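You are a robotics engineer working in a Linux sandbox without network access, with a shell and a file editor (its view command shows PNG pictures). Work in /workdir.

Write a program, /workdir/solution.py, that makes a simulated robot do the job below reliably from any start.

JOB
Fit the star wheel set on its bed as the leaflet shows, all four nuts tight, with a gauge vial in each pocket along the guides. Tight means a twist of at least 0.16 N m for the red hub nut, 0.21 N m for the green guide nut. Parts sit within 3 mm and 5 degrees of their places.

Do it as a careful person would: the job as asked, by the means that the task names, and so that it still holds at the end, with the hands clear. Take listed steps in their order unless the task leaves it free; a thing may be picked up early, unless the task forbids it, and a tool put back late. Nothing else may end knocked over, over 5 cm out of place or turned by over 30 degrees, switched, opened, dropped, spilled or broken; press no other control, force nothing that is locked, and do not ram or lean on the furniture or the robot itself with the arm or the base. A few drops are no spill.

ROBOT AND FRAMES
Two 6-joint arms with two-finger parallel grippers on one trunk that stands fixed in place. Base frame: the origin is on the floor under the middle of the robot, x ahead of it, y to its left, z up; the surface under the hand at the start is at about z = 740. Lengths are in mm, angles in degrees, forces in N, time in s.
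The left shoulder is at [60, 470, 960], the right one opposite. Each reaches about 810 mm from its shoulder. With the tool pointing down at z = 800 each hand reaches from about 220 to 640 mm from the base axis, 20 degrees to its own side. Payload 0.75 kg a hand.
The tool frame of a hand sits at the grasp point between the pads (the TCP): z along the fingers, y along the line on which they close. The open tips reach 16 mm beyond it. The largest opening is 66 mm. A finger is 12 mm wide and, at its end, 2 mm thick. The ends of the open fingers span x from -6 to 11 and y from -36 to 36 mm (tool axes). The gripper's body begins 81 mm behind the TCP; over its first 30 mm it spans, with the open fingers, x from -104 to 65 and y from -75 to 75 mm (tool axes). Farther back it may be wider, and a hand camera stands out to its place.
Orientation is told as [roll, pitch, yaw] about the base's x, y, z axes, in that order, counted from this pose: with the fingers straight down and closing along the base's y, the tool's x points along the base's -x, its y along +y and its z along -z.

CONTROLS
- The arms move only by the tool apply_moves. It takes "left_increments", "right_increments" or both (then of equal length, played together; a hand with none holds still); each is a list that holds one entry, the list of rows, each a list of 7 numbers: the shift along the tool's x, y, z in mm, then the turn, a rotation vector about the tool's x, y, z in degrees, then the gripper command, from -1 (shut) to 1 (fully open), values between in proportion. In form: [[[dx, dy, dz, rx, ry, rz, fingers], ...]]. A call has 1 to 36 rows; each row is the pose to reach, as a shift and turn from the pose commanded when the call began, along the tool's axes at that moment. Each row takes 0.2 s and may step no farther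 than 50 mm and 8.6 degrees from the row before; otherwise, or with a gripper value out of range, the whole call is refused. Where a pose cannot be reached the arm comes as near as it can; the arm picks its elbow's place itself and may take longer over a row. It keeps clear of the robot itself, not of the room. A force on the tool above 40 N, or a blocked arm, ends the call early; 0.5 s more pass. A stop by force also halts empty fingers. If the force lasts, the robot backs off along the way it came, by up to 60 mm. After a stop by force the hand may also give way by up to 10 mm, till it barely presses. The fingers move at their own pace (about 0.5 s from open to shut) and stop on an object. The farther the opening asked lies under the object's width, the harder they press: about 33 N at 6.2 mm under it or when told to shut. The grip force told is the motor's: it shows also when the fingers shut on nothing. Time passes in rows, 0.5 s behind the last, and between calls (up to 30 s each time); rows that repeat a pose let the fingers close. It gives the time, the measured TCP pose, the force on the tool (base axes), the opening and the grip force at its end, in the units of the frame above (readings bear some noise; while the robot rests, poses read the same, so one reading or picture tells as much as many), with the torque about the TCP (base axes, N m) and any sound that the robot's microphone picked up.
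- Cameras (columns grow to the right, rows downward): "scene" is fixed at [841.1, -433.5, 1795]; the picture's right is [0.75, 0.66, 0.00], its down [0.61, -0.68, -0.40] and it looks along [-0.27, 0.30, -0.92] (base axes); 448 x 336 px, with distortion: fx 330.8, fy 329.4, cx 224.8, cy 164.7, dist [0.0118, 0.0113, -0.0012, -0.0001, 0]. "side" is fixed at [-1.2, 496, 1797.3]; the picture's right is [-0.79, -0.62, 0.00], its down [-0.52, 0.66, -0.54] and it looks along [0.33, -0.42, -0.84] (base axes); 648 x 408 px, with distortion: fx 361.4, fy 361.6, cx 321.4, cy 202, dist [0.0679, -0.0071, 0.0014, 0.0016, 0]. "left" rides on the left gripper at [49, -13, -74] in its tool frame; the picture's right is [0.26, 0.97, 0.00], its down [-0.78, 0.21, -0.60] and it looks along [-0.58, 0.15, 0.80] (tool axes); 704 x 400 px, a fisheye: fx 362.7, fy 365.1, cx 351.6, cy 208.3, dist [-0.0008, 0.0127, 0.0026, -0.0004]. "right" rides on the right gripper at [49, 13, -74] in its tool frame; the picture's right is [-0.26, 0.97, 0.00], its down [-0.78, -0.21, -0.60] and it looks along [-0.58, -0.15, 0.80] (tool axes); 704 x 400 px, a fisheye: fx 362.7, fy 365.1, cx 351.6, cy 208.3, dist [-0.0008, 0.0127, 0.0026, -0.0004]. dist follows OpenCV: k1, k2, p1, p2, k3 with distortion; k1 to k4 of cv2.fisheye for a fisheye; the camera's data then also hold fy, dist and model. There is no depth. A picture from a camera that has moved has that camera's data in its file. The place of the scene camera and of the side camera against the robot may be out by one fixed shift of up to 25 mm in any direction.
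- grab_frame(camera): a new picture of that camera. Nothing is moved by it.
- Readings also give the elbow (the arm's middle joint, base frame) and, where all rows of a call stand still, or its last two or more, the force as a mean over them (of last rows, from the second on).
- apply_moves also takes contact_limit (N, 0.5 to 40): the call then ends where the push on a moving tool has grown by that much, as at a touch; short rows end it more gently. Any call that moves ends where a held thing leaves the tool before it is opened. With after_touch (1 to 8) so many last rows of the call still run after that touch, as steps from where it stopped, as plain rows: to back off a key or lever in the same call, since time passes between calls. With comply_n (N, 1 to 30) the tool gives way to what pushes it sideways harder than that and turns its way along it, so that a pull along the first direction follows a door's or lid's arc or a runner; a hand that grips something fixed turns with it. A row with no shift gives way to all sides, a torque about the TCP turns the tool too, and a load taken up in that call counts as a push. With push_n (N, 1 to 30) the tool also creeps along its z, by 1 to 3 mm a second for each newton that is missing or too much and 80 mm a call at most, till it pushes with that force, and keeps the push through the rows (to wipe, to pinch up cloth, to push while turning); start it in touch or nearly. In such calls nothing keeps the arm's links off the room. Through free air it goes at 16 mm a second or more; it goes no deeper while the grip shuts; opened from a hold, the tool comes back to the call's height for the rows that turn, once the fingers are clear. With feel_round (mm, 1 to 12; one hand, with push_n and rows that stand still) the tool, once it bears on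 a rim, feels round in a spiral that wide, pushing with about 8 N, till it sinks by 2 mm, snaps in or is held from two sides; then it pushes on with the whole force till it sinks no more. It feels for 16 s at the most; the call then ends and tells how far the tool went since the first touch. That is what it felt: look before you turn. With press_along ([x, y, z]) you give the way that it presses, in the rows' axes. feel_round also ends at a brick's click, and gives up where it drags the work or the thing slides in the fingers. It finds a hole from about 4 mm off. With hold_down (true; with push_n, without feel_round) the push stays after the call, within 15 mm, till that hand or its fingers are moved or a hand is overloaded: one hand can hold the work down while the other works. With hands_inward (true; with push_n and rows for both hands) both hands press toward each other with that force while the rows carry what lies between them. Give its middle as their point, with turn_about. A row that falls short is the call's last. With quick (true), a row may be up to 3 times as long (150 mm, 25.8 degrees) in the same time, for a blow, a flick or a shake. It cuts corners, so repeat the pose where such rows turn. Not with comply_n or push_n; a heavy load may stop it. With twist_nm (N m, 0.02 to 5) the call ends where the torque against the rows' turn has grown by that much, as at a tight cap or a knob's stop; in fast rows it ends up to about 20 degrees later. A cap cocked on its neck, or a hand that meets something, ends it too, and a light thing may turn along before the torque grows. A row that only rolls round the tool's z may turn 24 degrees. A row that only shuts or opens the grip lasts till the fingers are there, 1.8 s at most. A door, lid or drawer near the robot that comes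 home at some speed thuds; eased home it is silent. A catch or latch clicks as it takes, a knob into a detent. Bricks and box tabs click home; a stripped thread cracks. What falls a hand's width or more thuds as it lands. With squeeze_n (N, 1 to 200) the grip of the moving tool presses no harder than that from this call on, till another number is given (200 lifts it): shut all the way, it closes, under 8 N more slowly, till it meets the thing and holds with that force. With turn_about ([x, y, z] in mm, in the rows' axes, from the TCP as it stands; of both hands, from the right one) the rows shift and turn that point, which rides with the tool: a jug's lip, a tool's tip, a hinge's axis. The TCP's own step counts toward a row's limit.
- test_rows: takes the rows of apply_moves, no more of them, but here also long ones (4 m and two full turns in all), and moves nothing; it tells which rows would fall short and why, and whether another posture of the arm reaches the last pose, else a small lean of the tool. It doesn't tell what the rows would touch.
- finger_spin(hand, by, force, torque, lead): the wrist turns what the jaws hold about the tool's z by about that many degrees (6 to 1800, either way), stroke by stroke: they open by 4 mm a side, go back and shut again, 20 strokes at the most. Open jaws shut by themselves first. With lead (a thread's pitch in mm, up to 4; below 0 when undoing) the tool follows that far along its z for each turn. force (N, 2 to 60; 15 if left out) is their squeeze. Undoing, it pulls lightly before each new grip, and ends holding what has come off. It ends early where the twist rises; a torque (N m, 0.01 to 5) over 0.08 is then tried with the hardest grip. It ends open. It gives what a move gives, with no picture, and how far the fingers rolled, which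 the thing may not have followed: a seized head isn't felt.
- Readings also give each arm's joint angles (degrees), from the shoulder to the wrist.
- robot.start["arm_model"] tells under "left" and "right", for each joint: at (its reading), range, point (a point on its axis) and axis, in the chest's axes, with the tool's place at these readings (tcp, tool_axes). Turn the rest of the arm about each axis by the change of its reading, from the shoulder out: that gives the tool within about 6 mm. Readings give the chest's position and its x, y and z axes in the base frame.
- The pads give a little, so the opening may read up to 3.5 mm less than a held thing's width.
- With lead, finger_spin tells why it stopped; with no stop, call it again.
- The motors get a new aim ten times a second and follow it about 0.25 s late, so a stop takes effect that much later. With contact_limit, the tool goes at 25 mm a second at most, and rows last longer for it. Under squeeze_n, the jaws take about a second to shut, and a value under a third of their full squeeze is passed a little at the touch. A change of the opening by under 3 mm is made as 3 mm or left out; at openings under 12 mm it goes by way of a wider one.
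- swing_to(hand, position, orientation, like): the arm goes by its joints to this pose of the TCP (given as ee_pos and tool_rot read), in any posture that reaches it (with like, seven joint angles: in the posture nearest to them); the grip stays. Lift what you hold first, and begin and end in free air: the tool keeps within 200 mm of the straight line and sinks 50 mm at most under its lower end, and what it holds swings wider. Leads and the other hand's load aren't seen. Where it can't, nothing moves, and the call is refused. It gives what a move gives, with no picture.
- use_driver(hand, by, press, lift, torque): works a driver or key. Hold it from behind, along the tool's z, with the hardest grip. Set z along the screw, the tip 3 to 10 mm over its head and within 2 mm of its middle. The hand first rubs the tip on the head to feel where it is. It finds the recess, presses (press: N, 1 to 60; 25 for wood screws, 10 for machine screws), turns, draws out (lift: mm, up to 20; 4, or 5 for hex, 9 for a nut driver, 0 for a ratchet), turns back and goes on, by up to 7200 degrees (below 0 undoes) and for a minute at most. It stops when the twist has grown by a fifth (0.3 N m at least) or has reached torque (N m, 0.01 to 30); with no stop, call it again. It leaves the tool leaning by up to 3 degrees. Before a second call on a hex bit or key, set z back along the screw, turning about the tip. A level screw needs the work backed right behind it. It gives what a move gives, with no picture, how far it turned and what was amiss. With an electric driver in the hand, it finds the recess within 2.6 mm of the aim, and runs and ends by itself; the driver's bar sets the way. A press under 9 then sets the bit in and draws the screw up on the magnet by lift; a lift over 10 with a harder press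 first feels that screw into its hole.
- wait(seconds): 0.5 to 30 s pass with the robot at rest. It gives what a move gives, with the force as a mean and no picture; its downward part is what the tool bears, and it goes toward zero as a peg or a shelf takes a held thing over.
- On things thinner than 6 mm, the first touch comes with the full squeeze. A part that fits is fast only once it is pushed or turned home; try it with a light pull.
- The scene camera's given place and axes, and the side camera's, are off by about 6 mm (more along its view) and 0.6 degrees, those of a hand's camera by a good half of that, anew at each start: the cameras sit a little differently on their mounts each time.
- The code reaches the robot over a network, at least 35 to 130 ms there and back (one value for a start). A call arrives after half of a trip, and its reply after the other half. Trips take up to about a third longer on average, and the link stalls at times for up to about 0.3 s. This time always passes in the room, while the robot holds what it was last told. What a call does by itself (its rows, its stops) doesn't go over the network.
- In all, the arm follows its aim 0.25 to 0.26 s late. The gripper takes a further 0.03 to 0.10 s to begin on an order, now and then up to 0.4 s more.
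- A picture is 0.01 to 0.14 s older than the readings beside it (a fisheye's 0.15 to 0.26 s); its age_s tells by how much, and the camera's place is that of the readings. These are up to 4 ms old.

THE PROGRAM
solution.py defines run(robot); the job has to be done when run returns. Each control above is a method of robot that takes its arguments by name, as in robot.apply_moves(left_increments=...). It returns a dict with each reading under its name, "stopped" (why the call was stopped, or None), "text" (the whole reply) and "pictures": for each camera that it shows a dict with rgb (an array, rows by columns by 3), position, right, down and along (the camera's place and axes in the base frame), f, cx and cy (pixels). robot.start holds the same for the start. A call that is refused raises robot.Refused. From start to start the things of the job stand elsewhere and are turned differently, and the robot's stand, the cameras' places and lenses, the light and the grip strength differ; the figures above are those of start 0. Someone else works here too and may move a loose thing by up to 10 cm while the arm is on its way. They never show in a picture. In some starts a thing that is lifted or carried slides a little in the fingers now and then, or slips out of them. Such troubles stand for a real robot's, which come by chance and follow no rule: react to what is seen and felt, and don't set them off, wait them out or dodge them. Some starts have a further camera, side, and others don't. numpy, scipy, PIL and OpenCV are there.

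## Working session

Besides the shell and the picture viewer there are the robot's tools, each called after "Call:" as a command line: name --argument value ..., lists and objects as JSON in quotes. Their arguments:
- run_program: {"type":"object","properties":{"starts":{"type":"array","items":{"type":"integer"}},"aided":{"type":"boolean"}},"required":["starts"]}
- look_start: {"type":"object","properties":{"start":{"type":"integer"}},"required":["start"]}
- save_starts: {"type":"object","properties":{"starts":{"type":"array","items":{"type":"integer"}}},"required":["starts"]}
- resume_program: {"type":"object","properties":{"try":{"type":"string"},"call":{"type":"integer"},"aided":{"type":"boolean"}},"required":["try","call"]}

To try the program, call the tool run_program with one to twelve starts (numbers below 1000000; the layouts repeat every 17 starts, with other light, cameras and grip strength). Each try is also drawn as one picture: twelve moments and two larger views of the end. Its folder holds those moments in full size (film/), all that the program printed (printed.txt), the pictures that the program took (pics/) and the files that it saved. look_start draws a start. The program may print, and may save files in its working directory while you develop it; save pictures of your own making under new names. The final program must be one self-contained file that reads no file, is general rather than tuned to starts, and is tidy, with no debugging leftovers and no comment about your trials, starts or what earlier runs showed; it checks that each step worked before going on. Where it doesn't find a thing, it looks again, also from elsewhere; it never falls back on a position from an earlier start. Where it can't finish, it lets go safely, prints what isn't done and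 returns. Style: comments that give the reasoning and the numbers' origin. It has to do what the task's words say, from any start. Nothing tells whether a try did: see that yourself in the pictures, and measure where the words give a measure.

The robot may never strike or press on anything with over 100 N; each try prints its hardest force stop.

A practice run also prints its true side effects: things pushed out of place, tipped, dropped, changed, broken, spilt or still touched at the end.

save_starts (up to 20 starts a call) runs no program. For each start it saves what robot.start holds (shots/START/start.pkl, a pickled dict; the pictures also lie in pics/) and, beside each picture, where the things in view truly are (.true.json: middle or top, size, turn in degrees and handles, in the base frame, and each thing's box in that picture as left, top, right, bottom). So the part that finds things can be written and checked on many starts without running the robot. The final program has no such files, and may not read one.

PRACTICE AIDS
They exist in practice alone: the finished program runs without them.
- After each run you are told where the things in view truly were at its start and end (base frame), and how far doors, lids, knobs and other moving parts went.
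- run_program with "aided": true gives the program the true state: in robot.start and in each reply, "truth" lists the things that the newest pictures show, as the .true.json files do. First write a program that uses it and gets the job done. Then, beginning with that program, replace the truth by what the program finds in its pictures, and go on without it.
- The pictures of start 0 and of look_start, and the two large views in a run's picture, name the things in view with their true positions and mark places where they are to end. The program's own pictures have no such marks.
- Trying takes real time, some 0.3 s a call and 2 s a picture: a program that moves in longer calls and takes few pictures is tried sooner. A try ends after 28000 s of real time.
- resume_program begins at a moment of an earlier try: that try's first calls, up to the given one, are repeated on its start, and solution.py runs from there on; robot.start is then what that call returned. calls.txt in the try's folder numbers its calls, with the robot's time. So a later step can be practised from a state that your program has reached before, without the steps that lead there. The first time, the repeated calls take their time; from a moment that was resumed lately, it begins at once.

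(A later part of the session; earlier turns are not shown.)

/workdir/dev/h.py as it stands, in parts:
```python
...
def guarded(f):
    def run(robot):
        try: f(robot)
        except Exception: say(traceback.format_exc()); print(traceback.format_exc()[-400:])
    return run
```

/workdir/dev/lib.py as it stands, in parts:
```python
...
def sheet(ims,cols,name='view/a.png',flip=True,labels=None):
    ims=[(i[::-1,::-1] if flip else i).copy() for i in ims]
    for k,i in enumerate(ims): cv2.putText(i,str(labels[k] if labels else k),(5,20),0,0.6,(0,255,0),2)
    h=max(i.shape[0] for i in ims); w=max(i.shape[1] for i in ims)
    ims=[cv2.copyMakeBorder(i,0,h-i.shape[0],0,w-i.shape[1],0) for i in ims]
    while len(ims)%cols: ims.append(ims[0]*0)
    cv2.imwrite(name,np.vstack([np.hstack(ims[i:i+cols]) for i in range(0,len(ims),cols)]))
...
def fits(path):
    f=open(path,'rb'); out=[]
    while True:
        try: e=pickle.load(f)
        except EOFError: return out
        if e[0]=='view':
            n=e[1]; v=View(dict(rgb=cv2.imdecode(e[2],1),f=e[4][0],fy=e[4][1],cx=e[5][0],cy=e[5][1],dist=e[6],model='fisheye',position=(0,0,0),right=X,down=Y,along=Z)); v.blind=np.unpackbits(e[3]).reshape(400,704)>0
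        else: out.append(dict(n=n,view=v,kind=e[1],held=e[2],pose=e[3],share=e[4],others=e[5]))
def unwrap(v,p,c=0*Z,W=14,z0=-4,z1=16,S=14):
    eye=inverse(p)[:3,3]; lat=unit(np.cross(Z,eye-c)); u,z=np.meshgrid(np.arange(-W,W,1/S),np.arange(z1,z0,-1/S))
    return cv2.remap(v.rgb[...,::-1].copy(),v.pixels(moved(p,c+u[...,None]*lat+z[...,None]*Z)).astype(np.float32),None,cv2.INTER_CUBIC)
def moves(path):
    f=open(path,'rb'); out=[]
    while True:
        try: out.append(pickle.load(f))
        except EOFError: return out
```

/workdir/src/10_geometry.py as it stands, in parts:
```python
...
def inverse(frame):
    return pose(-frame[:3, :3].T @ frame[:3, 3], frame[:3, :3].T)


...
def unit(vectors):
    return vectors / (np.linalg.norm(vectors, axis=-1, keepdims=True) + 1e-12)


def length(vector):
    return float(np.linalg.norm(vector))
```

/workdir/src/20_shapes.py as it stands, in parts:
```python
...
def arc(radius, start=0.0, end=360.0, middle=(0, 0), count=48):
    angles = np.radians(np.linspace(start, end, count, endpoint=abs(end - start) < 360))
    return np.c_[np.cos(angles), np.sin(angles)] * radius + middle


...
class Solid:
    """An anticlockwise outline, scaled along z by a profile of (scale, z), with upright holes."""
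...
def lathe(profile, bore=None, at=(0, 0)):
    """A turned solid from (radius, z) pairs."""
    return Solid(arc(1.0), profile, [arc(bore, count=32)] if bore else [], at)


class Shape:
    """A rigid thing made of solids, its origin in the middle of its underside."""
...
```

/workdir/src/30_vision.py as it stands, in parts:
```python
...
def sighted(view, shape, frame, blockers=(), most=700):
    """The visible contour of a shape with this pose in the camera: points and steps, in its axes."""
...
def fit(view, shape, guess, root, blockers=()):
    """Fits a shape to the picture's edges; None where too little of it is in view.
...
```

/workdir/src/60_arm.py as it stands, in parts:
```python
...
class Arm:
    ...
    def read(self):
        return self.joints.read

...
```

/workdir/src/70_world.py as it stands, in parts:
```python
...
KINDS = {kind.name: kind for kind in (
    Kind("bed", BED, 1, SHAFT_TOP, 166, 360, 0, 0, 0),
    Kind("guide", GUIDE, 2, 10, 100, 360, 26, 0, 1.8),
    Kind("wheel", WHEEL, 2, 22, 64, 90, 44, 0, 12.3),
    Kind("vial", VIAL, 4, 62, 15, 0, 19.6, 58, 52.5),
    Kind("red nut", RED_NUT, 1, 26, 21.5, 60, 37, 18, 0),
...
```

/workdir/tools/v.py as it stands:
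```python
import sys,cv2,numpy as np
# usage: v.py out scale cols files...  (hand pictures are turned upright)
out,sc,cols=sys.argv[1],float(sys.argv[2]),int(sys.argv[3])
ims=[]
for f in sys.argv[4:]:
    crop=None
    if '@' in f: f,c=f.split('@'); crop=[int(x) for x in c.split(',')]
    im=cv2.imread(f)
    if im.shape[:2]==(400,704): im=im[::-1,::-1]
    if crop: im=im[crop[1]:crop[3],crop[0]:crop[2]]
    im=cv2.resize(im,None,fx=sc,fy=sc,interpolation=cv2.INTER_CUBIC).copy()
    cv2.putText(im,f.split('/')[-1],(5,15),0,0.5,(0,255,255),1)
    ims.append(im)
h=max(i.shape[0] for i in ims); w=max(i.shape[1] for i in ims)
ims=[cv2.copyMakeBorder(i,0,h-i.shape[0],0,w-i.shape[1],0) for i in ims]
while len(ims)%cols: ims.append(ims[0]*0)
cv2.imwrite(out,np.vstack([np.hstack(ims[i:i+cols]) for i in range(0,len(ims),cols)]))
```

Call:
run_program --starts '[0,2,4,7]' --aided true

```text
start 0: the program ran to its end; ended at 191 s after 125 calls; force stops 1, the hardest at 50 N; side effects: sw nut2 is still touched; picture: runs/030_start0/film.png
truly, at the start (base frame, mm): shaft collar middle [287.0, -154.0, 746.0], turned 94.0 degrees; star wheel middle [683.0, -195.0, 751.0], turned -70.0 degrees; curved guide middle [414.0, 450.0, 745.0], turned -73.0 degrees; star wheel middle [649.0, -406.0, 751.0], turned 135.0 degrees; curved guide middle [684.0, 322.0, 745.0], turned -122.0 degrees; post spacer middle [333.0, -308.0, 746.0], turned -112.0 degrees; post spacer middle [429.0, -203.0, 746.0], turned -170.0 degrees; post spacer middle [556.0, -228.0, 746.0], turned -33.0 degrees; gauge vial middle [427.0, 144.0, 771.0], turned 156.0 degrees; gauge vial middle [460.0, 27.0, 771.0], turned 142.0 degrees; gauge vial middle [404.0, -92.0, 771.0],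 turned -32.0 degrees; gauge vial middle [460.0, -133.0, 771.0], turned 108.0 degrees; red hub nut middle [516.0, -287.0, 753.0], turned -178.0 degrees; green guide nut middle [465.0, 196.0, 753.0], turned -85.0 degrees; green guide nut middle [503.0, 301.0, 753.0], turned 154.0 degrees; green guide nut middle [407.0, 260.0, 753.0], turned 110.0 degrees
truly, at the end (base frame, mm): shaft collar middle [287.0, -154.0, 746.0], turned 94.0 degrees; star wheel middle [683.0, -195.0, 751.0], turned -70.0 degrees; curved guide middle [414.0, 450.0, 745.0], turned -73.0 degrees; star wheel middle [649.0, -406.0, 751.0], turned 135.0 degrees; curved guide middle [684.0, 322.0, 745.0], turned -122.0 degrees; post spacer middle [333.0, -308.0, 746.0], turned -112.0 degrees; post spacer middle [429.0, -203.0, 746.0], turned -170.0 degrees; post spacer middle [556.0, -228.0, 746.0], turned -33.0 degrees; gauge vial middle [427.0, 144.0, 771.0], turned 156.0 degrees; gauge vial middle [460.0, 27.0, 771.0], turned 142.0 degrees; gauge vial middle [404.0, -92.0, 771.0], turned -32.0 degrees; gauge vial middle [460.0, -133.0, 771.0], turned 108.0 degrees; red hub nut middle [516.0, -287.0, 753.0], turned -178.0 degrees; green guide nut middle [465.0, 196.0, 753.0], turned -85.0 degrees; green guide nut middle [503.0, 301.0, 753.0], turned 154.0 degrees; green guide nut middle [702.0, 30.0, 816.0], turned 81.0 degrees
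ion.py", line 1734, in _note
    try: _note0(s,reply)
         ~~~~~~^^^^^^^^^
  File "solution.py", line 790, in _note
    raise Trouble(f"the {self.side} arm was stopped: {reply['stopped']}")
<run_path>.Trouble: the left arm was stopped: stopped in row 7 (left hand): the force on the tool passed its limit at 50 N (the readings are from after the stop); the commanded pose is now the measured one

start 2: the program ran to its end; ended at 170 s after 117 calls; force stops 0; side effects: none; picture: runs/030_start2/film.png
truly, at the start (base frame, mm): shaft collar middle [372.0, -394.0, 746.0], turned 147.0 degrees; star wheel middle [702.0, -208.0, 751.0], turned -75.0 degrees; curved guide middle [572.0, 274.0, 745.0], turned -92.0 degrees; star wheel middle [672.0, -354.0, 751.0], turned -141.0 degrees; curved guide middle [725.0, 305.0, 745.0], turned -89.0 degrees; post spacer middle [560.0, -148.0, 746.0], turned -178.0 degrees; post spacer middle [474.0, -159.0, 746.0], turned 88.0 degrees; post spacer middle [514.0, -270.0, 746.0], turned 13.0 degrees; gauge vial middle [520.0, -207.0, 771.0], turned -124.0 degrees; gauge vial middle [353.0, 273.0, 771.0], turned 54.0 degrees; gauge vial middle [387.0, -216.0, 771.0], turned -93.0 degrees; gauge vial middle [516.0, -435.0, 771.0], turned 109.0 degrees; red hub nut middle [382.0, 88.0, 753.0], turned -94.0 degrees; green guide nut middle [405.0, 445.0, 753.0], turned -54.0 degrees; green guide nut middle [468.0, 64.0, 753.0], turned -7.0 degrees; green guide nut middle [349.0, 193.0, 753.0], turned -72.0 degrees
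truly, at the end (base frame, mm): shaft collar middle [372.0, -394.0, 746.0], turned 147.0 degrees; star wheel middle [702.0, -208.0, 751.0], turned -75.0 degrees; curved guide middle [572.0, 274.0, 745.0], turned -92.0 degrees; star wheel middle [672.0, -354.0, 751.0], turned -141.0 degrees; curved guide middle [725.0, 305.0, 745.0], turned -89.0 degrees; post spacer middle [560.0, -148.0, 746.0], turned -178.0 degrees; post spacer middle [474.0, -159.0, 746.0], turned 88.0 degrees; post spacer middle [514.0, -270.0, 746.0], turned 13.0 degrees; gauge vial middle [520.0, -207.0, 771.0], turned -124.0 degrees; gauge vial middle [353.0, 273.0, 771.0], turned 54.0 degrees; gauge vial middle [387.0, -216.0, 771.0], turned -93.0 degrees; gauge vial middle [516.0, -435.0, 771.0], turned 109.0 degrees; red hub nut middle [382.0, 88.0, 753.0], turned -94.0 degrees; green guide nut middle [405.0, 445.0, 753.0], turned -54.0 degrees; green guide nut middle [782.0, 39.0, 753.0], turned 158.0 degrees; green guide nut middle [349.0, 193.0, 753.0], turned -72.0 degrees
^^^^^^^^^^^^^^^^^^^^^^^^^^^^^^^^^^^^^^^^^^
  File "solution.py", line 1734, in _note
    try: _note0(s,reply)
         ~~~~~~^^^^^^^^^
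  File "solution.py", line 790, in _note
    raise Trouble(f"the {self.side} arm was stopped: {reply['stopped']}")
<run_path>.Trouble: the left arm was stopped: stopped in row 11 (left hand): the held thing left the tool; the commanded pose is now the measured one

start 4: the program ran to its end; ended at 257 s after 180 calls; force stops 0; side effects: none; picture: runs/030_start4/film.png
truly, at the start (base frame, mm): shaft collar middle [458.0, 223.0, 746.0], turned 94.0 degrees; star wheel middle [701.0, -238.0, 751.0], turned -97.0 degrees; curved guide middle [519.0, 360.0, 745.0], turned -9.0 degrees; star wheel middle [584.0, -287.0, 751.0], turned -133.0 degrees; curved guide middle [713.0, 311.0, 745.0], turned -93.0 degrees; post spacer middle [447.0, -41.0, 746.0], turned 74.0 degrees; post spacer middle [392.0, -329.0, 746.0], turned 3.0 degrees; post spacer middle [455.0, -324.0, 746.0], turned 127.0 degrees; gauge vial middle [611.0, 198.0, 771.0], turned 125.0 degrees; gauge vial middle [392.0, -190.0, 771.0], turned -29.0 degrees; gauge vial middle [506.0, -145.0, 771.0], turned -77.0 degrees; gauge vial middle [478.0, -90.0, 771.0], turned 117.0 degrees; red hub nut middle [358.0, 28.0, 753.0], turned -173.0 degrees; green guide nut middle [542.0, 227.0, 753.0], turned 21.0 degrees; green guide nut middle [334.0, 94.0, 753.0], turned 26.0 degrees; green guide nut middle [333.0, 293.0, 753.0], turned -80.0 degrees
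truly, at the end (base frame, mm): shaft collar middle [458.0, 223.0, 746.0], turned 94.0 degrees; star wheel middle [701.0, -238.0, 751.0], turned -97.0 degrees; curved guide middle [519.0, 360.0, 745.0], turned -9.0 degrees; star wheel middle [584.0, -287.0, 751.0], turned -133.0 degrees; curved guide middle [713.0, 311.0, 745.0], turned -93.0 degrees; post spacer middle [447.0, -41.0, 746.0], turned 74.0 degrees; post spacer middle [392.0, -329.0, 746.0], turned 3.0 degrees; post spacer middle [455.0, -324.0, 746.0], turned 127.0 degrees; gauge vial middle [611.0, 198.0, 771.0], turned 125.0 degrees; gauge vial middle [392.0, -190.0, 771.0], turned -29.0 degrees; gauge vial middle [506.0, -145.0, 771.0], turned -77.0 degrees; gauge vial middle [478.0, -90.0, 771.0], turned 117.0 degrees; red hub nut middle [614.0, 30.0, 829.0], turned -99.0 degrees; green guide nut middle [702.0, 30.0, 816.0], turned -39.0 degrees; green guide nut middle [334.0, 94.0, 753.0], turned 26.0 degrees; green guide nut middle [333.0, 293.0, 753.0], turned -80.0 degrees
~~~~~~~~~~~~^^^^^^^^^^^^^^^^^^^^^^^^^^^^^^^^^^^^^^^^^^^^^^^^
  File "solution.py", line 1296, in go_over
    self.travel(arm, over(tool, place), arm.reading_for(tool)[3])
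    ~~~~~~~~~~~^^^^^^^^^^^^^^^^^^^^^^^^^^^^^^^^^^^^^^^^^^^^^^^^^^
  File "solution.py", line 1273, in travel
    raise Trouble(f"a place is too far for the {arm.side} arm")
<run_path>.Trouble: a place is too far for the left arm

start 7: the program ran to its end; ended at 83 s after 66 calls; force stops 0; side effects: sw nut0 is still touched; picture: runs/030_start7/film.png
truly, at the start (base frame, mm): shaft collar middle [338.0, 1.0, 746.0], turned 160.0 degrees; star wheel middle [715.0, -194.0, 751.0], turned -81.0 degrees; curved guide middle [526.0, 341.0, 745.0], turned 99.0 degrees; star wheel middle [649.0, -383.0, 751.0], turned -4.0 degrees; curved guide middle [723.0, 291.0, 745.0], turned -97.0 degrees; post spacer middle [498.0, -422.0, 746.0], turned 154.0 degrees; post spacer middle [615.0, -116.0, 746.0], turned 81.0 degrees; post spacer middle [478.0, -348.0, 746.0], turned 173.0 degrees; gauge vial middle [451.0, 43.0, 771.0], turned 79.0 degrees; gauge vial middle [426.0, -14.0, 771.0], turned 176.0 degrees; gauge vial middle [457.0, 119.0, 771.0], turned -49.0 degrees; gauge vial middle [553.0, -265.0, 771.0], turned -168.0 degrees; red hub nut middle [521.0, -172.0, 753.0], turned -59.0 degrees; green guide nut middle [382.0, 103.0, 753.0], turned 92.0 degrees; green guide nut middle [291.0, 157.0, 753.0], turned 118.0 degrees; green guide nut middle [392.0, 247.0, 753.0], turned 95.0 degrees
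truly, at the end (base frame, mm): shaft collar middle [338.0, 1.0, 746.0], turned 160.0 degrees; star wheel middle [715.0, -194.0, 751.0], turned -81.0 degrees; curved guide middle [526.0, 341.0, 745.0], turned 99.0 degrees; star wheel middle [649.0, -383.0, 751.0], turned -4.0 degrees; curved guide middle [723.0, 291.0, 745.0], turned -97.0 degrees; post spacer middle [498.0, -422.0, 746.0], turned 154.0 degrees; post spacer middle [615.0, -116.0, 746.0], turned 81.0 degrees; post spacer middle [478.0, -348.0, 746.0], turned 173.0 degrees; gauge vial middle [451.0, 43.0, 771.0], turned 79.0 degrees; gauge vial middle [426.0, -14.0, 771.0], turned 176.0 degrees; gauge vial middle [457.0, 119.0, 771.0], turned -49.0 degrees; gauge vial middle [553.0, -265.0, 771.0], turned -168.0 degrees; red hub nut middle [521.0, -172.0, 753.0], turned -59.0 degrees; green guide nut middle [699.0, 31.0, 832.0], turned 146.0 degrees; green guide nut middle [291.0, 157.0, 753.0], turned 118.0 degrees; green guide nut middle [392.0, 247.0, 753.0], turned 95.0 degrees
(s,*a,**k)
  File "solution.py", line 1413, in look
    self.handling.see_held(self.arm, *self.handling.stack(), slip=give)
    ~~~~~~~~~~~~~~~~~~~~~~^^^^^^^^^^^^^^^^^^^^^^^^^^^^^^^^^^^^^^^^^^^^^
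  File "solution.py", line 1320, in see_held
    raise Trouble(f"the {part.kind.name} does not lie in the fingers as it should")
<run_path>.Trouble: the green nut does not lie in the fingers as it should
```

```bash
cd /workdir && sed -i 's/; print(traceback.format_exc()\[-400:\])//' dev/h.py; cat > tools/o.sh <<'E'
# o.sh run start from [to] : compact log from the first line matching 'from'
awk -v a="$3" -v b="${4:-ZZZZ}" 'p&&$0~b{exit} $0~a{p=1} /^Traceback/{exit} p{print}' runs/$1_start$2/out.txt | grep -v checkpoint | sed 's/ w [0-9.]*$//; s/tilt //; s/ q1 / /; s/^ *//; s/rel //; s/-0\.0 /0 /g; s/ 0\.0/ 0/g; s/\[0\.0/[0/g; s/-0\.0\]/0]/g'
E
sh tools/o.sh 030 4 ^BRUSH "^TAKE" | grep -v "^look" | cut -c1-150; echo; sh tools/o.sh 030 0 ^BRUSH | grep -v "^look" | cut -c1-150
```

```text
BRUSH green nut [-35.45  69.58  29.87   3.28  26.05   0.18] (803.0, 25.0, 0)
b n75 t92 p1 d3 turned 0 truth (803.0, 25.0, 0) seen True z 52.3 yaw 2 tip [-7.7 9.7 35.2] 69.28
b n78 t97 p1 d3 turned 0 truth (803.0, 25.0, 0) seen True z 52.2 yaw 1 tip [-8.6 8.7 31.3] 69.13
b n81 t100 p1 d5 turned -1 truth (803.0, 26.0, 0) seen True z 52.2 yaw -2 tip [-8.9 9.1 30.4] 68.84
b n84 t105 p1 d5 turned 0 truth (803.0, 26.0, 0) seen True z 52.1 yaw -2 tip [-7.8 10.6 35.4] 68.65
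b n87 t109 p1 d8 turned -1 truth (803.0, 27.0, 0) seen True z 52.2 yaw 3 tip [-8.5 6.2 33.2] 68.31
b n90 t113 p1 d8 turned 0 truth (803.0, 27.0, 0) seen True z 52.2 yaw 3 tip [-8.2 7.2 32.5] 68.30
b n93 t121 p3 d5 turned -1 truth (803.0, 28.0, 0) seen True z 52.1 yaw 0 tip [-7.5 9.0 33.8] 68.24
b n96 t129 p3 d5 turned 0 truth (803.0, 28.0, 0) seen True z 52.1 yaw 1 tip [-8.3 9.6 29.3] 68.37
b n99 t137 p3 d5 turned 0 truth (803.0, 28.0, 0) seen True z 52.2 yaw 2 tip [-7.8 9.6 34.6] 68.31
GRIP green nut (0, 0, 15) [8.8 -9.7] [-35.07  69.98  35.28  -0.81  14.46   4.49] (803.0, 28.0, 0)
o az 8.4 pad [0.3 -0.6 2.5] w 37.0 f [2.5 -3.4 -1.9] tz 03 (803.0, 28.0, 0)
c 10 az 8.3 pad [0 0.6 1.2] w 25.9 f [3.4 -1.1 0.4] tz -0.16 (803.0, 28.0, 0) 8.3
t az -9.1 pad [0 -0.2 1.6] w 25.3 f [4.2 -1.8 0] tz -0.19 (803.0, 16.0, 0)
l n116 seen False z 52.1 yaw 10 (803.0, 16.0, 0)
o az 8.2 pad [-1.2 -0.2 -2.4] w 37.2 f [1.2 -2.1 -1.7] tz 08 (803.0, 16.0, 0)
c 10 az 8.0 pad [-1.3 0.2 -2.8] w 26.9 f [-0.9 1.0 0.2] tz 06 (803.0, 16.0, 0) 8.1
t az -9.0 pad [-1.2 0.7 -2.1] w 25.9 f [1.7 -0.8 -0.3] tz -0.10 (803.0, 7.0, 0)
l n122 seen False z 52.1 yaw -1 (803.0, 7.0, 0)
o az 8.1 pad [0 -0.8 0.3] w 38.0 f [1.6 -0.8 -1.2] tz 01 (803.0, 7.0, 0)
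c 20 az 8.0 pad [-0.6 -0.2 -1.2] w 28.2 f [0.6 -0.2 0.1] tz -0.13 (803.0, 7.0, 0) 18.9
t az -8.9 pad [-0.9 0.6 -1.4] w 26.6 f [0 0.1 -0.1] tz -0.12 (803.0, 0, 0)
l n128 seen False z 52.1 yaw -14 (803.0, 0, 0)
o az 8.1 pad [-1.1 0 -2.7] w 37.6 f [1.8 -2.6 -2.1] tz 0.11 (803.0, 0, 0)
c 20 az 7.9 pad [-1.5 -0.9 -3.6] w 27.4 f [-0.5 0.6 -0.4] tz 0.21 (803.0, -1.0, 0) 18.4
t az -8.4 pad [-1.4 -0.3 -3.6] w 27.3 f [-6.0 4.5 0.1] tz -0.10 (803.0, -19.0, 0)
l n134 seen False z 52.0 yaw 5 (803.0, -19.0, 0)
o az 8.2 pad [-1.8 0.5 -4.5] w 37.3 f [2.5 -2.5 -1.6] tz 0.15 (803.0, -19.0, 0)
c 33 az 8.0 pad [-1.7 -1.0 -4.0] w 25.1 f [2.8 -2.1 0.5] tz 0.10 (803.0, -20.0, 0) 24.0
t az -8.9 pad [-1.6 -0.3 -3.6] w 25.0 f [3.7 -2.5 0.2] tz -0.06 (803.0, -39.0, 0)
l n140 seen False z 52.0 yaw 5 (803.0, -39.0, 0)

BRUSH green nut [-32.49  68.78  26.97  -7.59  31.07   0.93] (803.0, 147.0, 0)
b n71 t91 p1 d3 turned 0 truth (803.0, 147.0, 0) seen True z 52.2 yaw 0 tip [-7.9 9.3 34.5] 68.33
b n74 t95 p1 d3 turned -1 truth (803.0, 148.0, 0) seen True z 52.2 yaw -1 tip [-8.5 9.8 34.5] 67.67
b n77 t99 p1 d5 turned 18 truth (803.0, 130.0, 0) seen True z 52.0 yaw 2 tip [-7.2 12.0 38.4] 67.17
b n80 t104 p1 d5 turned 0 truth (803.0, 130.0, 0) seen True z 52.1 yaw 1 tip [-7.6 10.2 33.0] 67.37
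b n83 t108 p1 d8 turned -1 truth (803.0, 131.0, 0) seen True z 52.0 yaw 1 tip [-9.1 9.1 30.7] 66.89
b n86 t112 p1 d8 turned 0 truth (803.0, 131.0, 0) seen True z 51.9 yaw 1 tip [-10.3 9.6 28.8] 66.48
b n89 t121 p3 d5 turned 15 truth (803.0, 116.0, 0) seen True z 51.7 yaw 1 tip [-11.0 12.0 19.6] 67.10
b n92 t130 p3 d5 turned 0 truth (803.0, 116.0, 0) seen True z 51.8 yaw -0 tip [-7.9 9.3 31.3] 67.56
b n95 t138 p3 d5 turned -1 truth (803.0, 117.0, 0) seen True z 52.0 yaw 0 tip [-8.1 9.4 37.9] 66.98
GRIP green nut (3.3, 0, 10) [13.0 -10.9] [-33.03  69.73  34.78  -0.95  15.57  -6.44] (803.0, 117.0, 0)
o az 12.1 pad [-2.4 -1.2 -6.0] w 37.0 f [2.6 -2.7 -2.9] tz 08 (803.0, 117.0, 0)
c 10 az 11.9 pad [-3.0 0.4 -7.9] w 28.2 f [1.5 -0.5 0.1] tz 04 (803.0, 117.0, 0) 8.0
t az -10.3 pad [0.5 0 3.5] w 25.3 f [6.9 -3.9 -1.0] tz -0.05 (803.0, 76.0, 0)
l n112 seen True z 51.6 yaw 2 (803.0, 76.0, 0)
o az 11.0 pad [-0.3 -2.0 1.5] w 37.1 f [1.5 -1.1 -2.0] tz 0.11 (803.0, 76.0, 0)
c 10 az 11.2 pad [-0.8 0.7 0.5] w 28.6 f [2.6 0.4 -0.7] tz 09 (803.0, 76.0, 0) 8.7
t az -9.3 pad [-0.4 0.2 -1.1] w 25.8 f [3.0 -3.0 0.4] tz 0.12 (803.0, 73.0, 0)
l n118 seen False z 51.6 yaw -15 (803.0, 73.0, 0)
o az 11.1 pad [0.8 0.3 5.1] w 37.8 f [0.9 -0.1 -1.0] tz 09 (803.0, 73.0, 0)
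c 20 az 11.0 pad [0.3 0.8 3.7] w 28.5 f [0.2 1.2 1.5] tz 02 (803.0, 73.0, 0) 18.2
t az -0.3 pad [-0.3 0.6 1.4] w 28.2 f [4.6 -2.5 2.4] tz 06 (803.0, 68.0, 0)
l n124 seen True z 51.4 yaw -0 (803.0, 68.0, 0)
STOP 125 stopped in row 7 (left hand): the force on the tool passed its limit at 50 N (the readings are from after the stop); the commanded pose is no
```

```bash
cd /workdir && cat > dev/t1.py <<'E'
exec(open('dev/lib.py').read())
for e in moves('runs/030_start0/moves.pkl')[-13:]: print(e[0],e[3],e[4]-e[3],e[6],e[7])
E
python dev/t1.py; sh tools/o.sh 030 2 ^THREAD | cut -c1-150 | grep -v "^look" | tail -32; python tools/v.py view/a.png 0.6 3 runs/030_start0/s0071.jpg runs/030_start0/s0106.jpg runs/030_start0/s0118.jpg runs/030_start0/s0124.jpg runs/030_start4/s0122.jpg runs/030_start7/s0066.jpg
```

```text
107 [-36.41  70.09  39.27  66.39  14.64 -78.73] [-0.11 -2.33 -0.06  0.3  -0.32 -0.06] [ 2.6 -2.7 -2.9] [0.   0.03 0.08]
108 [-36.22  70.05  39.52  65.8   14.4  -77.91] [-0.29 -2.29 -0.31  0.88 -0.09 -0.88] [ 1.5 -0.5  0.1] [0.05 0.02 0.04]
109 [-29.11  69.68  38.06 -70.22  14.23  68.98] [ 0.21 -1.91 -0.21  1.01  0.03 -1.11] [ 6.9 -3.9 -1. ] [-0.01  0.01 -0.05]
110 [-28.99  69.59  38.3  -68.84  14.48  67.56] [ 0.09 -1.83 -0.46 -0.37 -0.22  0.32] [ 0.7 -0.6 -0.5] [-0.02  0.01 -0.01]
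113 [-36.07  69.38  39.69  66.78  13.08 -79.03] [-0.18 -1.62  0.08  2.12 -0.16 -2.13] [ 1.5 -1.1 -2. ] [0.06 0.03 0.11]
114 [-35.91  69.36  40.03  68.88  13.11 -81.03] [-0.33 -1.6  -0.26  0.01 -0.19 -0.13] [ 2.6  0.4 -0.7] [ 0.14 -0.08  0.09]
115 [-29.43  69.43  40.25 -81.23  11.88  80.18] [ 0.16 -1.67  0.06  0.33  0.21 -0.72] [ 3.  -3.   0.4] [ 0.13 -0.14  0.12]
116 [-29.29  69.36  40.49 -81.41  12.14  80.18] [ 0.03 -1.6  -0.17  0.52 -0.05 -0.72] [ 1.5 -1.  -1. ] [ 0.05 -0.03  0.13]
119 [-35.97  69.17  41.24  84.71  12.81 -96.9 ] [-0.08 -1.41  0.46  1.19 -0.27 -1.03] [ 0.9 -0.1 -1. ] [-0.01  0.02  0.09]
120 [-35.96  69.2   41.41  85.07  12.9  -96.82] [-0.09 -1.44  0.29  0.84 -0.35 -1.1 ] [0.2 1.2 1.5] [0.02 0.   0.02]
121 [ -32.57   68.98   47.48  173.19   13.55 -175.91] [ 0.11 -1.21 -0.23  0.13 -0.47  0.96] [ 4.6 -2.5  2.4] [-0.35 -0.04  0.06]
122 [ -32.56   68.99   47.63  172.97   12.93 -174.83] [ 0.09 -1.23 -0.39  0.34  0.14 -0.12] [ 3.3 -1.9 -0.2] [-0.03 -0.05  0.03]
125 [ -33.97   68.84   45.97  137.77   11.22 -137.83] [ -2.03  -1.08  -4.86 -53.64   0.66  41.61] [ 1.6  3.6 -0.4] [ 0.03  0.31 -1.08]
THREAD n45 t55 the middle green nut entry 7.7 l (702,30) L62 a4 h0 t4 c3.6 q[70, 37, 16, 10]
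n46 [0 1.7 39.9] [-3.7 -0.3] lag -0.70 65.5 f [-6.3 5.8 1.1]
> [1.7 2.1 40.3] [-3.5 -0.6] top 40.3
n49 [-2.6 -1.4 15.9] [-3.7 -0.1] lag -0.47 66.3 f [1.2 -1.6 1.6]
> [-2.6 -4.1 14.3] [-3.6 0.1] top 14.3
n52 [-1.5 0 4.7] [-3.9 0] lag -0.40 67.7 f [-1.2 3.0 3.0]
n53 [-1.1 0.4 1.2] [-4.1 -0.5] lag -0.49 68.1 f [0.3 2.3 1.8]
> [-1.5 -0.3 0.5] [-4.0 -0.6] top 0.5
n56 [-1.8 0.9 -0.3] [-3.6 -0.4] lag -0.61 68.3 f [-5.8 5.9 3.1]
DONE the middle green nut ([701.0, 30.0, 816.0], [803.0, 829.0], 28.0, 0)
BRUSH green nut [-33.83  66.67  25.11  -2.61  30.61  -3.9 ] (803.0, 28.0, 0)
b n73 t91 p1 d3 turned 0 truth (803.0, 28.0, 0) seen True z 52.1 yaw -0 tip [-7.9 9.9 38.1] 66.00
b n76 t95 p1 d3 turned -2 truth (803.0, 30.0, 0) seen True z 52.2 yaw -1 tip [-8.9 9.1 31.7] 65.78
b n79 t99 p1 d5 turned -1 truth (803.0, 31.0, 0) seen True z 52.0 yaw -0 tip [-8.6 9.2 32.9] 65.71
b n82 t102 p1 d5 turned 0 truth (803.0, 31.0, 0) seen True z 52.1 yaw 1 tip [-8.2 9.5 32.3] 65.81
b n85 t106 p1 d8 turned 0 truth (803.0, 31.0, 0) seen True z 52.2 yaw -1 tip [-8.1 6.3 34.4] 65.56
b n88 t110 p1 d8 turned 0 truth (803.0, 31.0, 0) seen True z 52.2 yaw -0 tip [-8.6 7.7 31.6] 65.51
b n91 t118 p3 d5 turned 0 truth (803.0, 31.0, 0) seen True z 52.2 yaw -1 tip [-7.9 8.9 30.3] 65.99
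b n94 t125 p3 d5 turned 0 truth (803.0, 31.0, 0) seen True z 51.9 yaw -1 tip [-8.3 9.1 34.0] 65.65
b n97 t133 p3 d5 turned 0 truth (803.0, 31.0, 0) seen True z 52.1 yaw 1 tip [-8.1 9.2 31.5] 65.83
GRIP green nut (3.3, 0, 10) [11.8 -11.9] [-33.87  68.75  33.42  -2.23  15.09  -4.72] (803.0, 31.0, 0)
o az 9.4 pad [-2.6 2.0 -11.8] w 37.1 f [5.0 -3.7 -4.6] tz 0.21 (803.0, 31.0, 0)
c 10 az 9.0 pad [-2.7 -1.1 -10.9] w 25.5 f [11.8 -8.4 0.2] tz 0.65 (803.0, 31.0, 0) 7.9
t az -10.4 pad [0.9 2.1 6.5] w 24.8 f [2.2 -1.2 -3.2] tz -0.06 (820.0, 15.0, 2)
l n114 seen False z 52.1 yaw 23 (806.0, 26.0, 14)
o az 9.3 pad [0.1 -1.3 -0.2] w 36.9 f [1.9 -1.0 -3.5] tz -0.10 (734.0, 158.0, 90)
c 10 az 9.2 pad [-2.3 -1.5 -5.9] w 7.5 f [0.8 0.1 0.4] tz -0.11 (734.0, 158.0, 90) 10.2
STOP 117 stopped in row 11 (left hand): the held thing left the tool; the commanded pose is now the measured one[ WARN:0@0.009] global loadsave.cpp:275 findDecoder imread_('runs/030_start0/s0106.jpg'): can't open/read file: check file path/integrity
Traceback (most recent call last):
  File "/workdir/tools/v.py", line 9, in <module>
    if im.shape[:2]==(400,704): im=im[::-1,::-1]
       ^^^^^^^^
AttributeError: 'NoneType' object has no attribute 'shape'
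```

View /workdir/view/a.png

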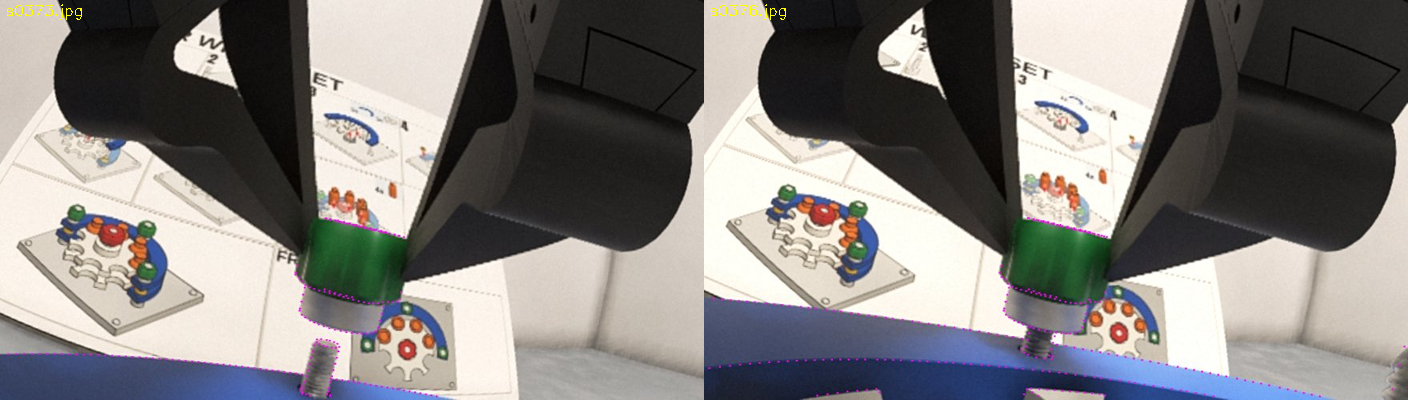

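```bash
cd /workdir && sh tools/o.sh 030 7 ^THREAD | cut -c1-190 | tail -22; ls runs/030_start7/*.jpg | tail -3;  python tools/v.py view/a.png 1.3 3 $(ls runs/030_start7/*.jpg | tail -2 | sed 's/$/@280,230,600,500/') runs/030_start4/s0122.jpg@280,230,600,500
```

```text
THREAD n47 t55 the middle green nut entry 7.7 l (702,29) L64 a2 h0 t8 c4.9 q[70, 38, 11, 10]
n48 [-2.1 0.2 35.9] [-7.3 -0.2] lag -0.38 65.3 f [-7.2 6.1 1.4]
look 50 bed 0.50 n34 x0 [-0.1 -0.2 0.1 0 0 0] | greenN* 0.60 n267 x1 [0.9 -0.5 0 -0.4 0 0.2]
> [-2.5 -0.2 37.2] [-7.3 -0.4] top 37.2
n51 [-2.4 0.5 16.2] [-7.7 -0.1] lag -0.49 67.5 f [-9.1 5.5 2.6]
look 53 bed 0.66 n114 x0 [0.1 0.2 -0.2 0 0 0] | greenN* 0.56 n271 x0 [0.1 0 0 -0.1 0 0.4]
> [-2.0 0.5 17.0] [-7.9 -0.2] top 17.0
n54 [-0.9 0.2 7.7] [-8.5 -0.3] lag -0.08 68.8 f [-12.5 8.8 6.3]
n55 [1.0 0.4 7.5] [-8.7 -0.1] lag -0.10 69.6 f [-11.4 8.8 7.0]
n56 [0.9 0.3 7.3] [-8.4 -0.3] lag 0.14 69.6 f [-9.1 7.2 6.4]
n57 [1.1 0.2 7.2] [-8.2 -0.1] lag 0.12 69.8 f [-12.8 8.7 6.7]
n58 [2.3 0.3 8.3] [-9.0 -0.3] lag 05 69.9 f [0.5 -0.2 3.7]
n59 [3.6 0 8.2] [-10.0 0.1] lag -0.11 70.1 f [-3.8 2.8 6.5]
n60 [4.1 0.1 8.3] [-10.7 0] lag -0.10 70.0 f [-1.8 1.6 5.1]
n61 [3.3 0.1 22.1] [-10.7 -0.1] lag -3.21 68.0 f [6.7 -5.5 -3.4]
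look 63 bed 0.61 n55 x4 [-0.9 0.3 -1.6 0 0 0] | greenN* 0.53 n269 x3 [0.2 0 1.0 0.5 0.5 0.4]
> [3.8 0.3 25.0] [-11.5 0.2] top 25.0
n64 [-4.1 -0.4 18.9] [-8.0 -0.1] lag -3.12 66.8 f [9.7 -5.8 -3.3]
runs/030_start7/s0050.jpg
runs/030_start7/s0053.jpg
runs/030_start7/s0063.jpg
```

View /workdir/view/a.png

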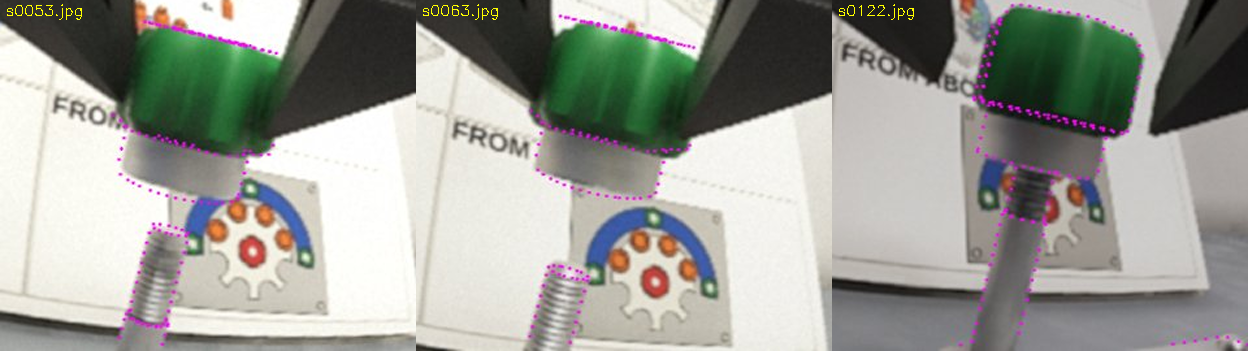

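```bash
cd /workdir && cat > dev/t1.py <<'E'
exec(open('dev/lib.py').read())
ims=[]
def add(e,W):
    v,p=e['view'],e['pose']; eye=inverse(p)[:3,3]
    im=unwrap(v,p,W=W,z0=-8,z1=32,S=9)
    for z in (0,9,22.6,26): cv2.line(im,(0,int((32-z)*9)),(12,int((32-z)*9)),(0,0,255),1)
    pts,_=sighted(v.whole,KINDS[e['kind']].shape,p,[],900); lat=unit(np.cross(Z,eye)); n=np.cross(lat,Z)
    t=(-(eye@n))/((pts-eye)@n); q=eye+(pts-eye)*t[:,None]
    for a in q[::3]: cv2.circle(im,(int((a@lat+W)*9),int((32-a[2])*9)),0,(255,0,255),-1)
    cv2.putText(im,'el %.0f d%.0f s%.2f'%(np.degrees(np.arctan2(eye[2]-18,np.hypot(*eye[:2]))),length(eye),e['share']),(0,350),0,.5,(0,255,255),1); ims.append(im)
F=[e for r in ('030_start4','030_start0','029_start0') for e in fits(f'runs/{r}/fits.pkl') if e['kind']=='green nut' and length(e['pose'][:3,3])<135]
best={}
for e in F:
    eye=inverse(e['pose'])[:3,3]; k=(int(np.degrees(np.arctan2(eye[2]-18,np.hypot(*eye[:2])))//7),e['held'])
    if k not in best or e['share']>best[k]['share']: best[k]=e
for k in sorted(best)[:10]: add(best[k],17)
sheet(ims,5,flip=False)
E
python dev/t1.py
```

```text
(no output)
```

View /workdir/view/a.png

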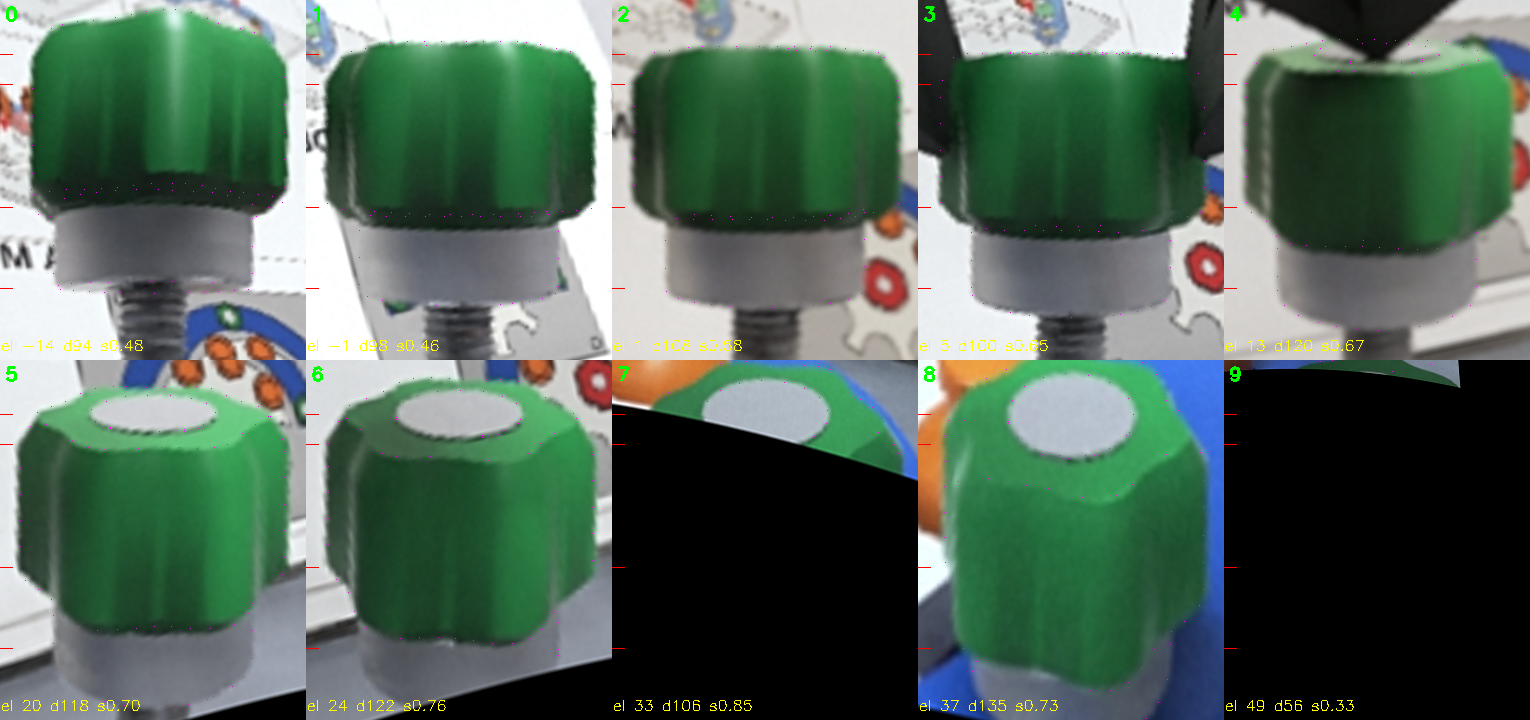

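```bash
cd /workdir && cat > dev/m6.py <<'E'
exec(open('dev/lib.py').read())
kind=sys.argv[1]+' nut'; R,lob=(13.7,.07) if kind[0]=='g' else (20.2,.06)
F=[e for r in ('030_start4','030_start0','030_start2','029_start0','029_start1') for e in fits(f'runs/{r}/fits.pkl') if e['kind']==kind and length(e['pose'][:3,3])<150 and e['share']>.45]
best={}
for e in F:
    eye=inverse(e['pose'])[:3,3]; k=(int(np.degrees(np.arctan2(eye[2]-18,np.hypot(*eye[:2])))//5),e['held'],e['view'].focal[0].round(0))
    if len(sighted(e['view'],KINDS[kind].shape,e['pose'])[0])>130 and (k not in best or e['share']>best[k]['share']): best[k]=e
F=[best[k] for k in sorted(best)]; F=F[::1+len(F)//16]; print(len(F))
def shape(p):
    outline=arc(1,count=72)*(1+p['lob']*np.cos(np.arange(72)*np.pi/6))[:,None]
    return Shape(lathe([(p['rf'],0),(p['rf'],p['z0'])]),Solid(outline,[(R-p['c0'],p['z0']),(R,p['z1']),(R,p['z2']),(R-p['c1'],26)]),lathe([(p['rd'],26),(p['rd'],26.2)]))
root=np.diag([.7,.7,.7,1,1,3])
def score(p,keep=False):
    s=shape(p); o=[]
    for e in F:
        f=fit(e['view'],s,e['pose'],root); o.append(f.support.mean())
        if keep: e['pose']=f.pose
    if keep: print(np.array(o))
    return np.mean(o)
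p=dict(lob=lob,rf=11,z0=8.5,c0=2,z1=11,z2=23,c1=1.6,rd=7); steps=dict(lob=.01,rf=.2,z0=.4,c0=.6,z1=.6,z2=.6,c1=.4,rd=.2)
cur=score(p,True)
for rnd in range(3):
    for k in p:
        for sg in (1,-1):
            q=dict(p); q[k]+=sg*steps[k]; s=score(q)
            if s>cur: p,cur=q,s; break
    cur=score(p,True); print(cur,{k:round(v,3) for k,v in p.items()},flush=True)
E
(timeout 550 python dev/m6.py green > /tmp/a.txt 2>&1 & timeout 550 python dev/m6.py red > /tmp/b.txt 2>&1; wait); cat /tmp/a.txt /tmp/b.txt
```

```text
15
[0.68 0.62 0.57 0.63 0.67 0.57 0.6  0.57 0.68 0.83 0.69 0.66 0.64 0.63 0.81]
[0.69 0.66 0.73 0.77 0.67 0.7  0.74 0.73 0.8  0.81 0.77 0.64 0.71 0.7  0.81]
0.7289580412100736 {'lob': 0.06, 'rf': 10.8, 'z0': 8.1, 'c0': 1.4, 'z1': 10.4, 'z2': 23, 'c1': 1.6, 'rd': 6.8}
[0.69 0.64 0.75 0.78 0.68 0.71 0.74 0.74 0.82 0.83 0.77 0.69 0.81 0.8  0.83]
0.7515200117880207 {'lob': 0.07, 'rf': 10.6, 'z0': 8.1, 'c0': 1.4, 'z1': 9.8, 'z2': 23, 'c1': 1.6, 'rd': 7.0}
[0.69 0.64 0.78 0.78 0.68 0.71 0.75 0.76 0.84 0.82 0.78 0.68 0.79 0.78 0.83]
0.75332985795645 {'lob': 0.07, 'rf': 10.6, 'z0': 8.1, 'c0': 1.4, 'z1': 9.8, 'z2': 22.4, 'c1': 1.6, 'rd': 6.8}
7
[0.59 0.76 0.75 0.69 0.61 0.7  0.71]
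[0.79 0.78 0.76 0.76 0.84 0.8  0.81]
0.7898762796318184 {'lob': 0.07, 'rf': 10.8, 'z0': 8.1, 'c0': 1.4, 'z1': 10.4, 'z2': 23.6, 'c1': 1.6, 'rd': 6.8}
[0.79 0.87 0.85 0.86 0.93 0.86 0.83]
0.8558576262915976 {'lob': 0.07, 'rf': 10.6, 'z0': 8.1, 'c0': 1.4, 'z1': 9.8, 'z2': 24.2, 'c1': 2.0, 'rd': 7.0}
[0.79 0.87 0.86 0.86 0.93 0.86 0.83]
0.8556750153877312 {'lob': 0.07, 'rf': 10.6, 'z0': 8.1, 'c0': 1.4, 'z1': 9.8, 'z2': 24.2, 'c1': 2.0, 'rd': 7.0}
```

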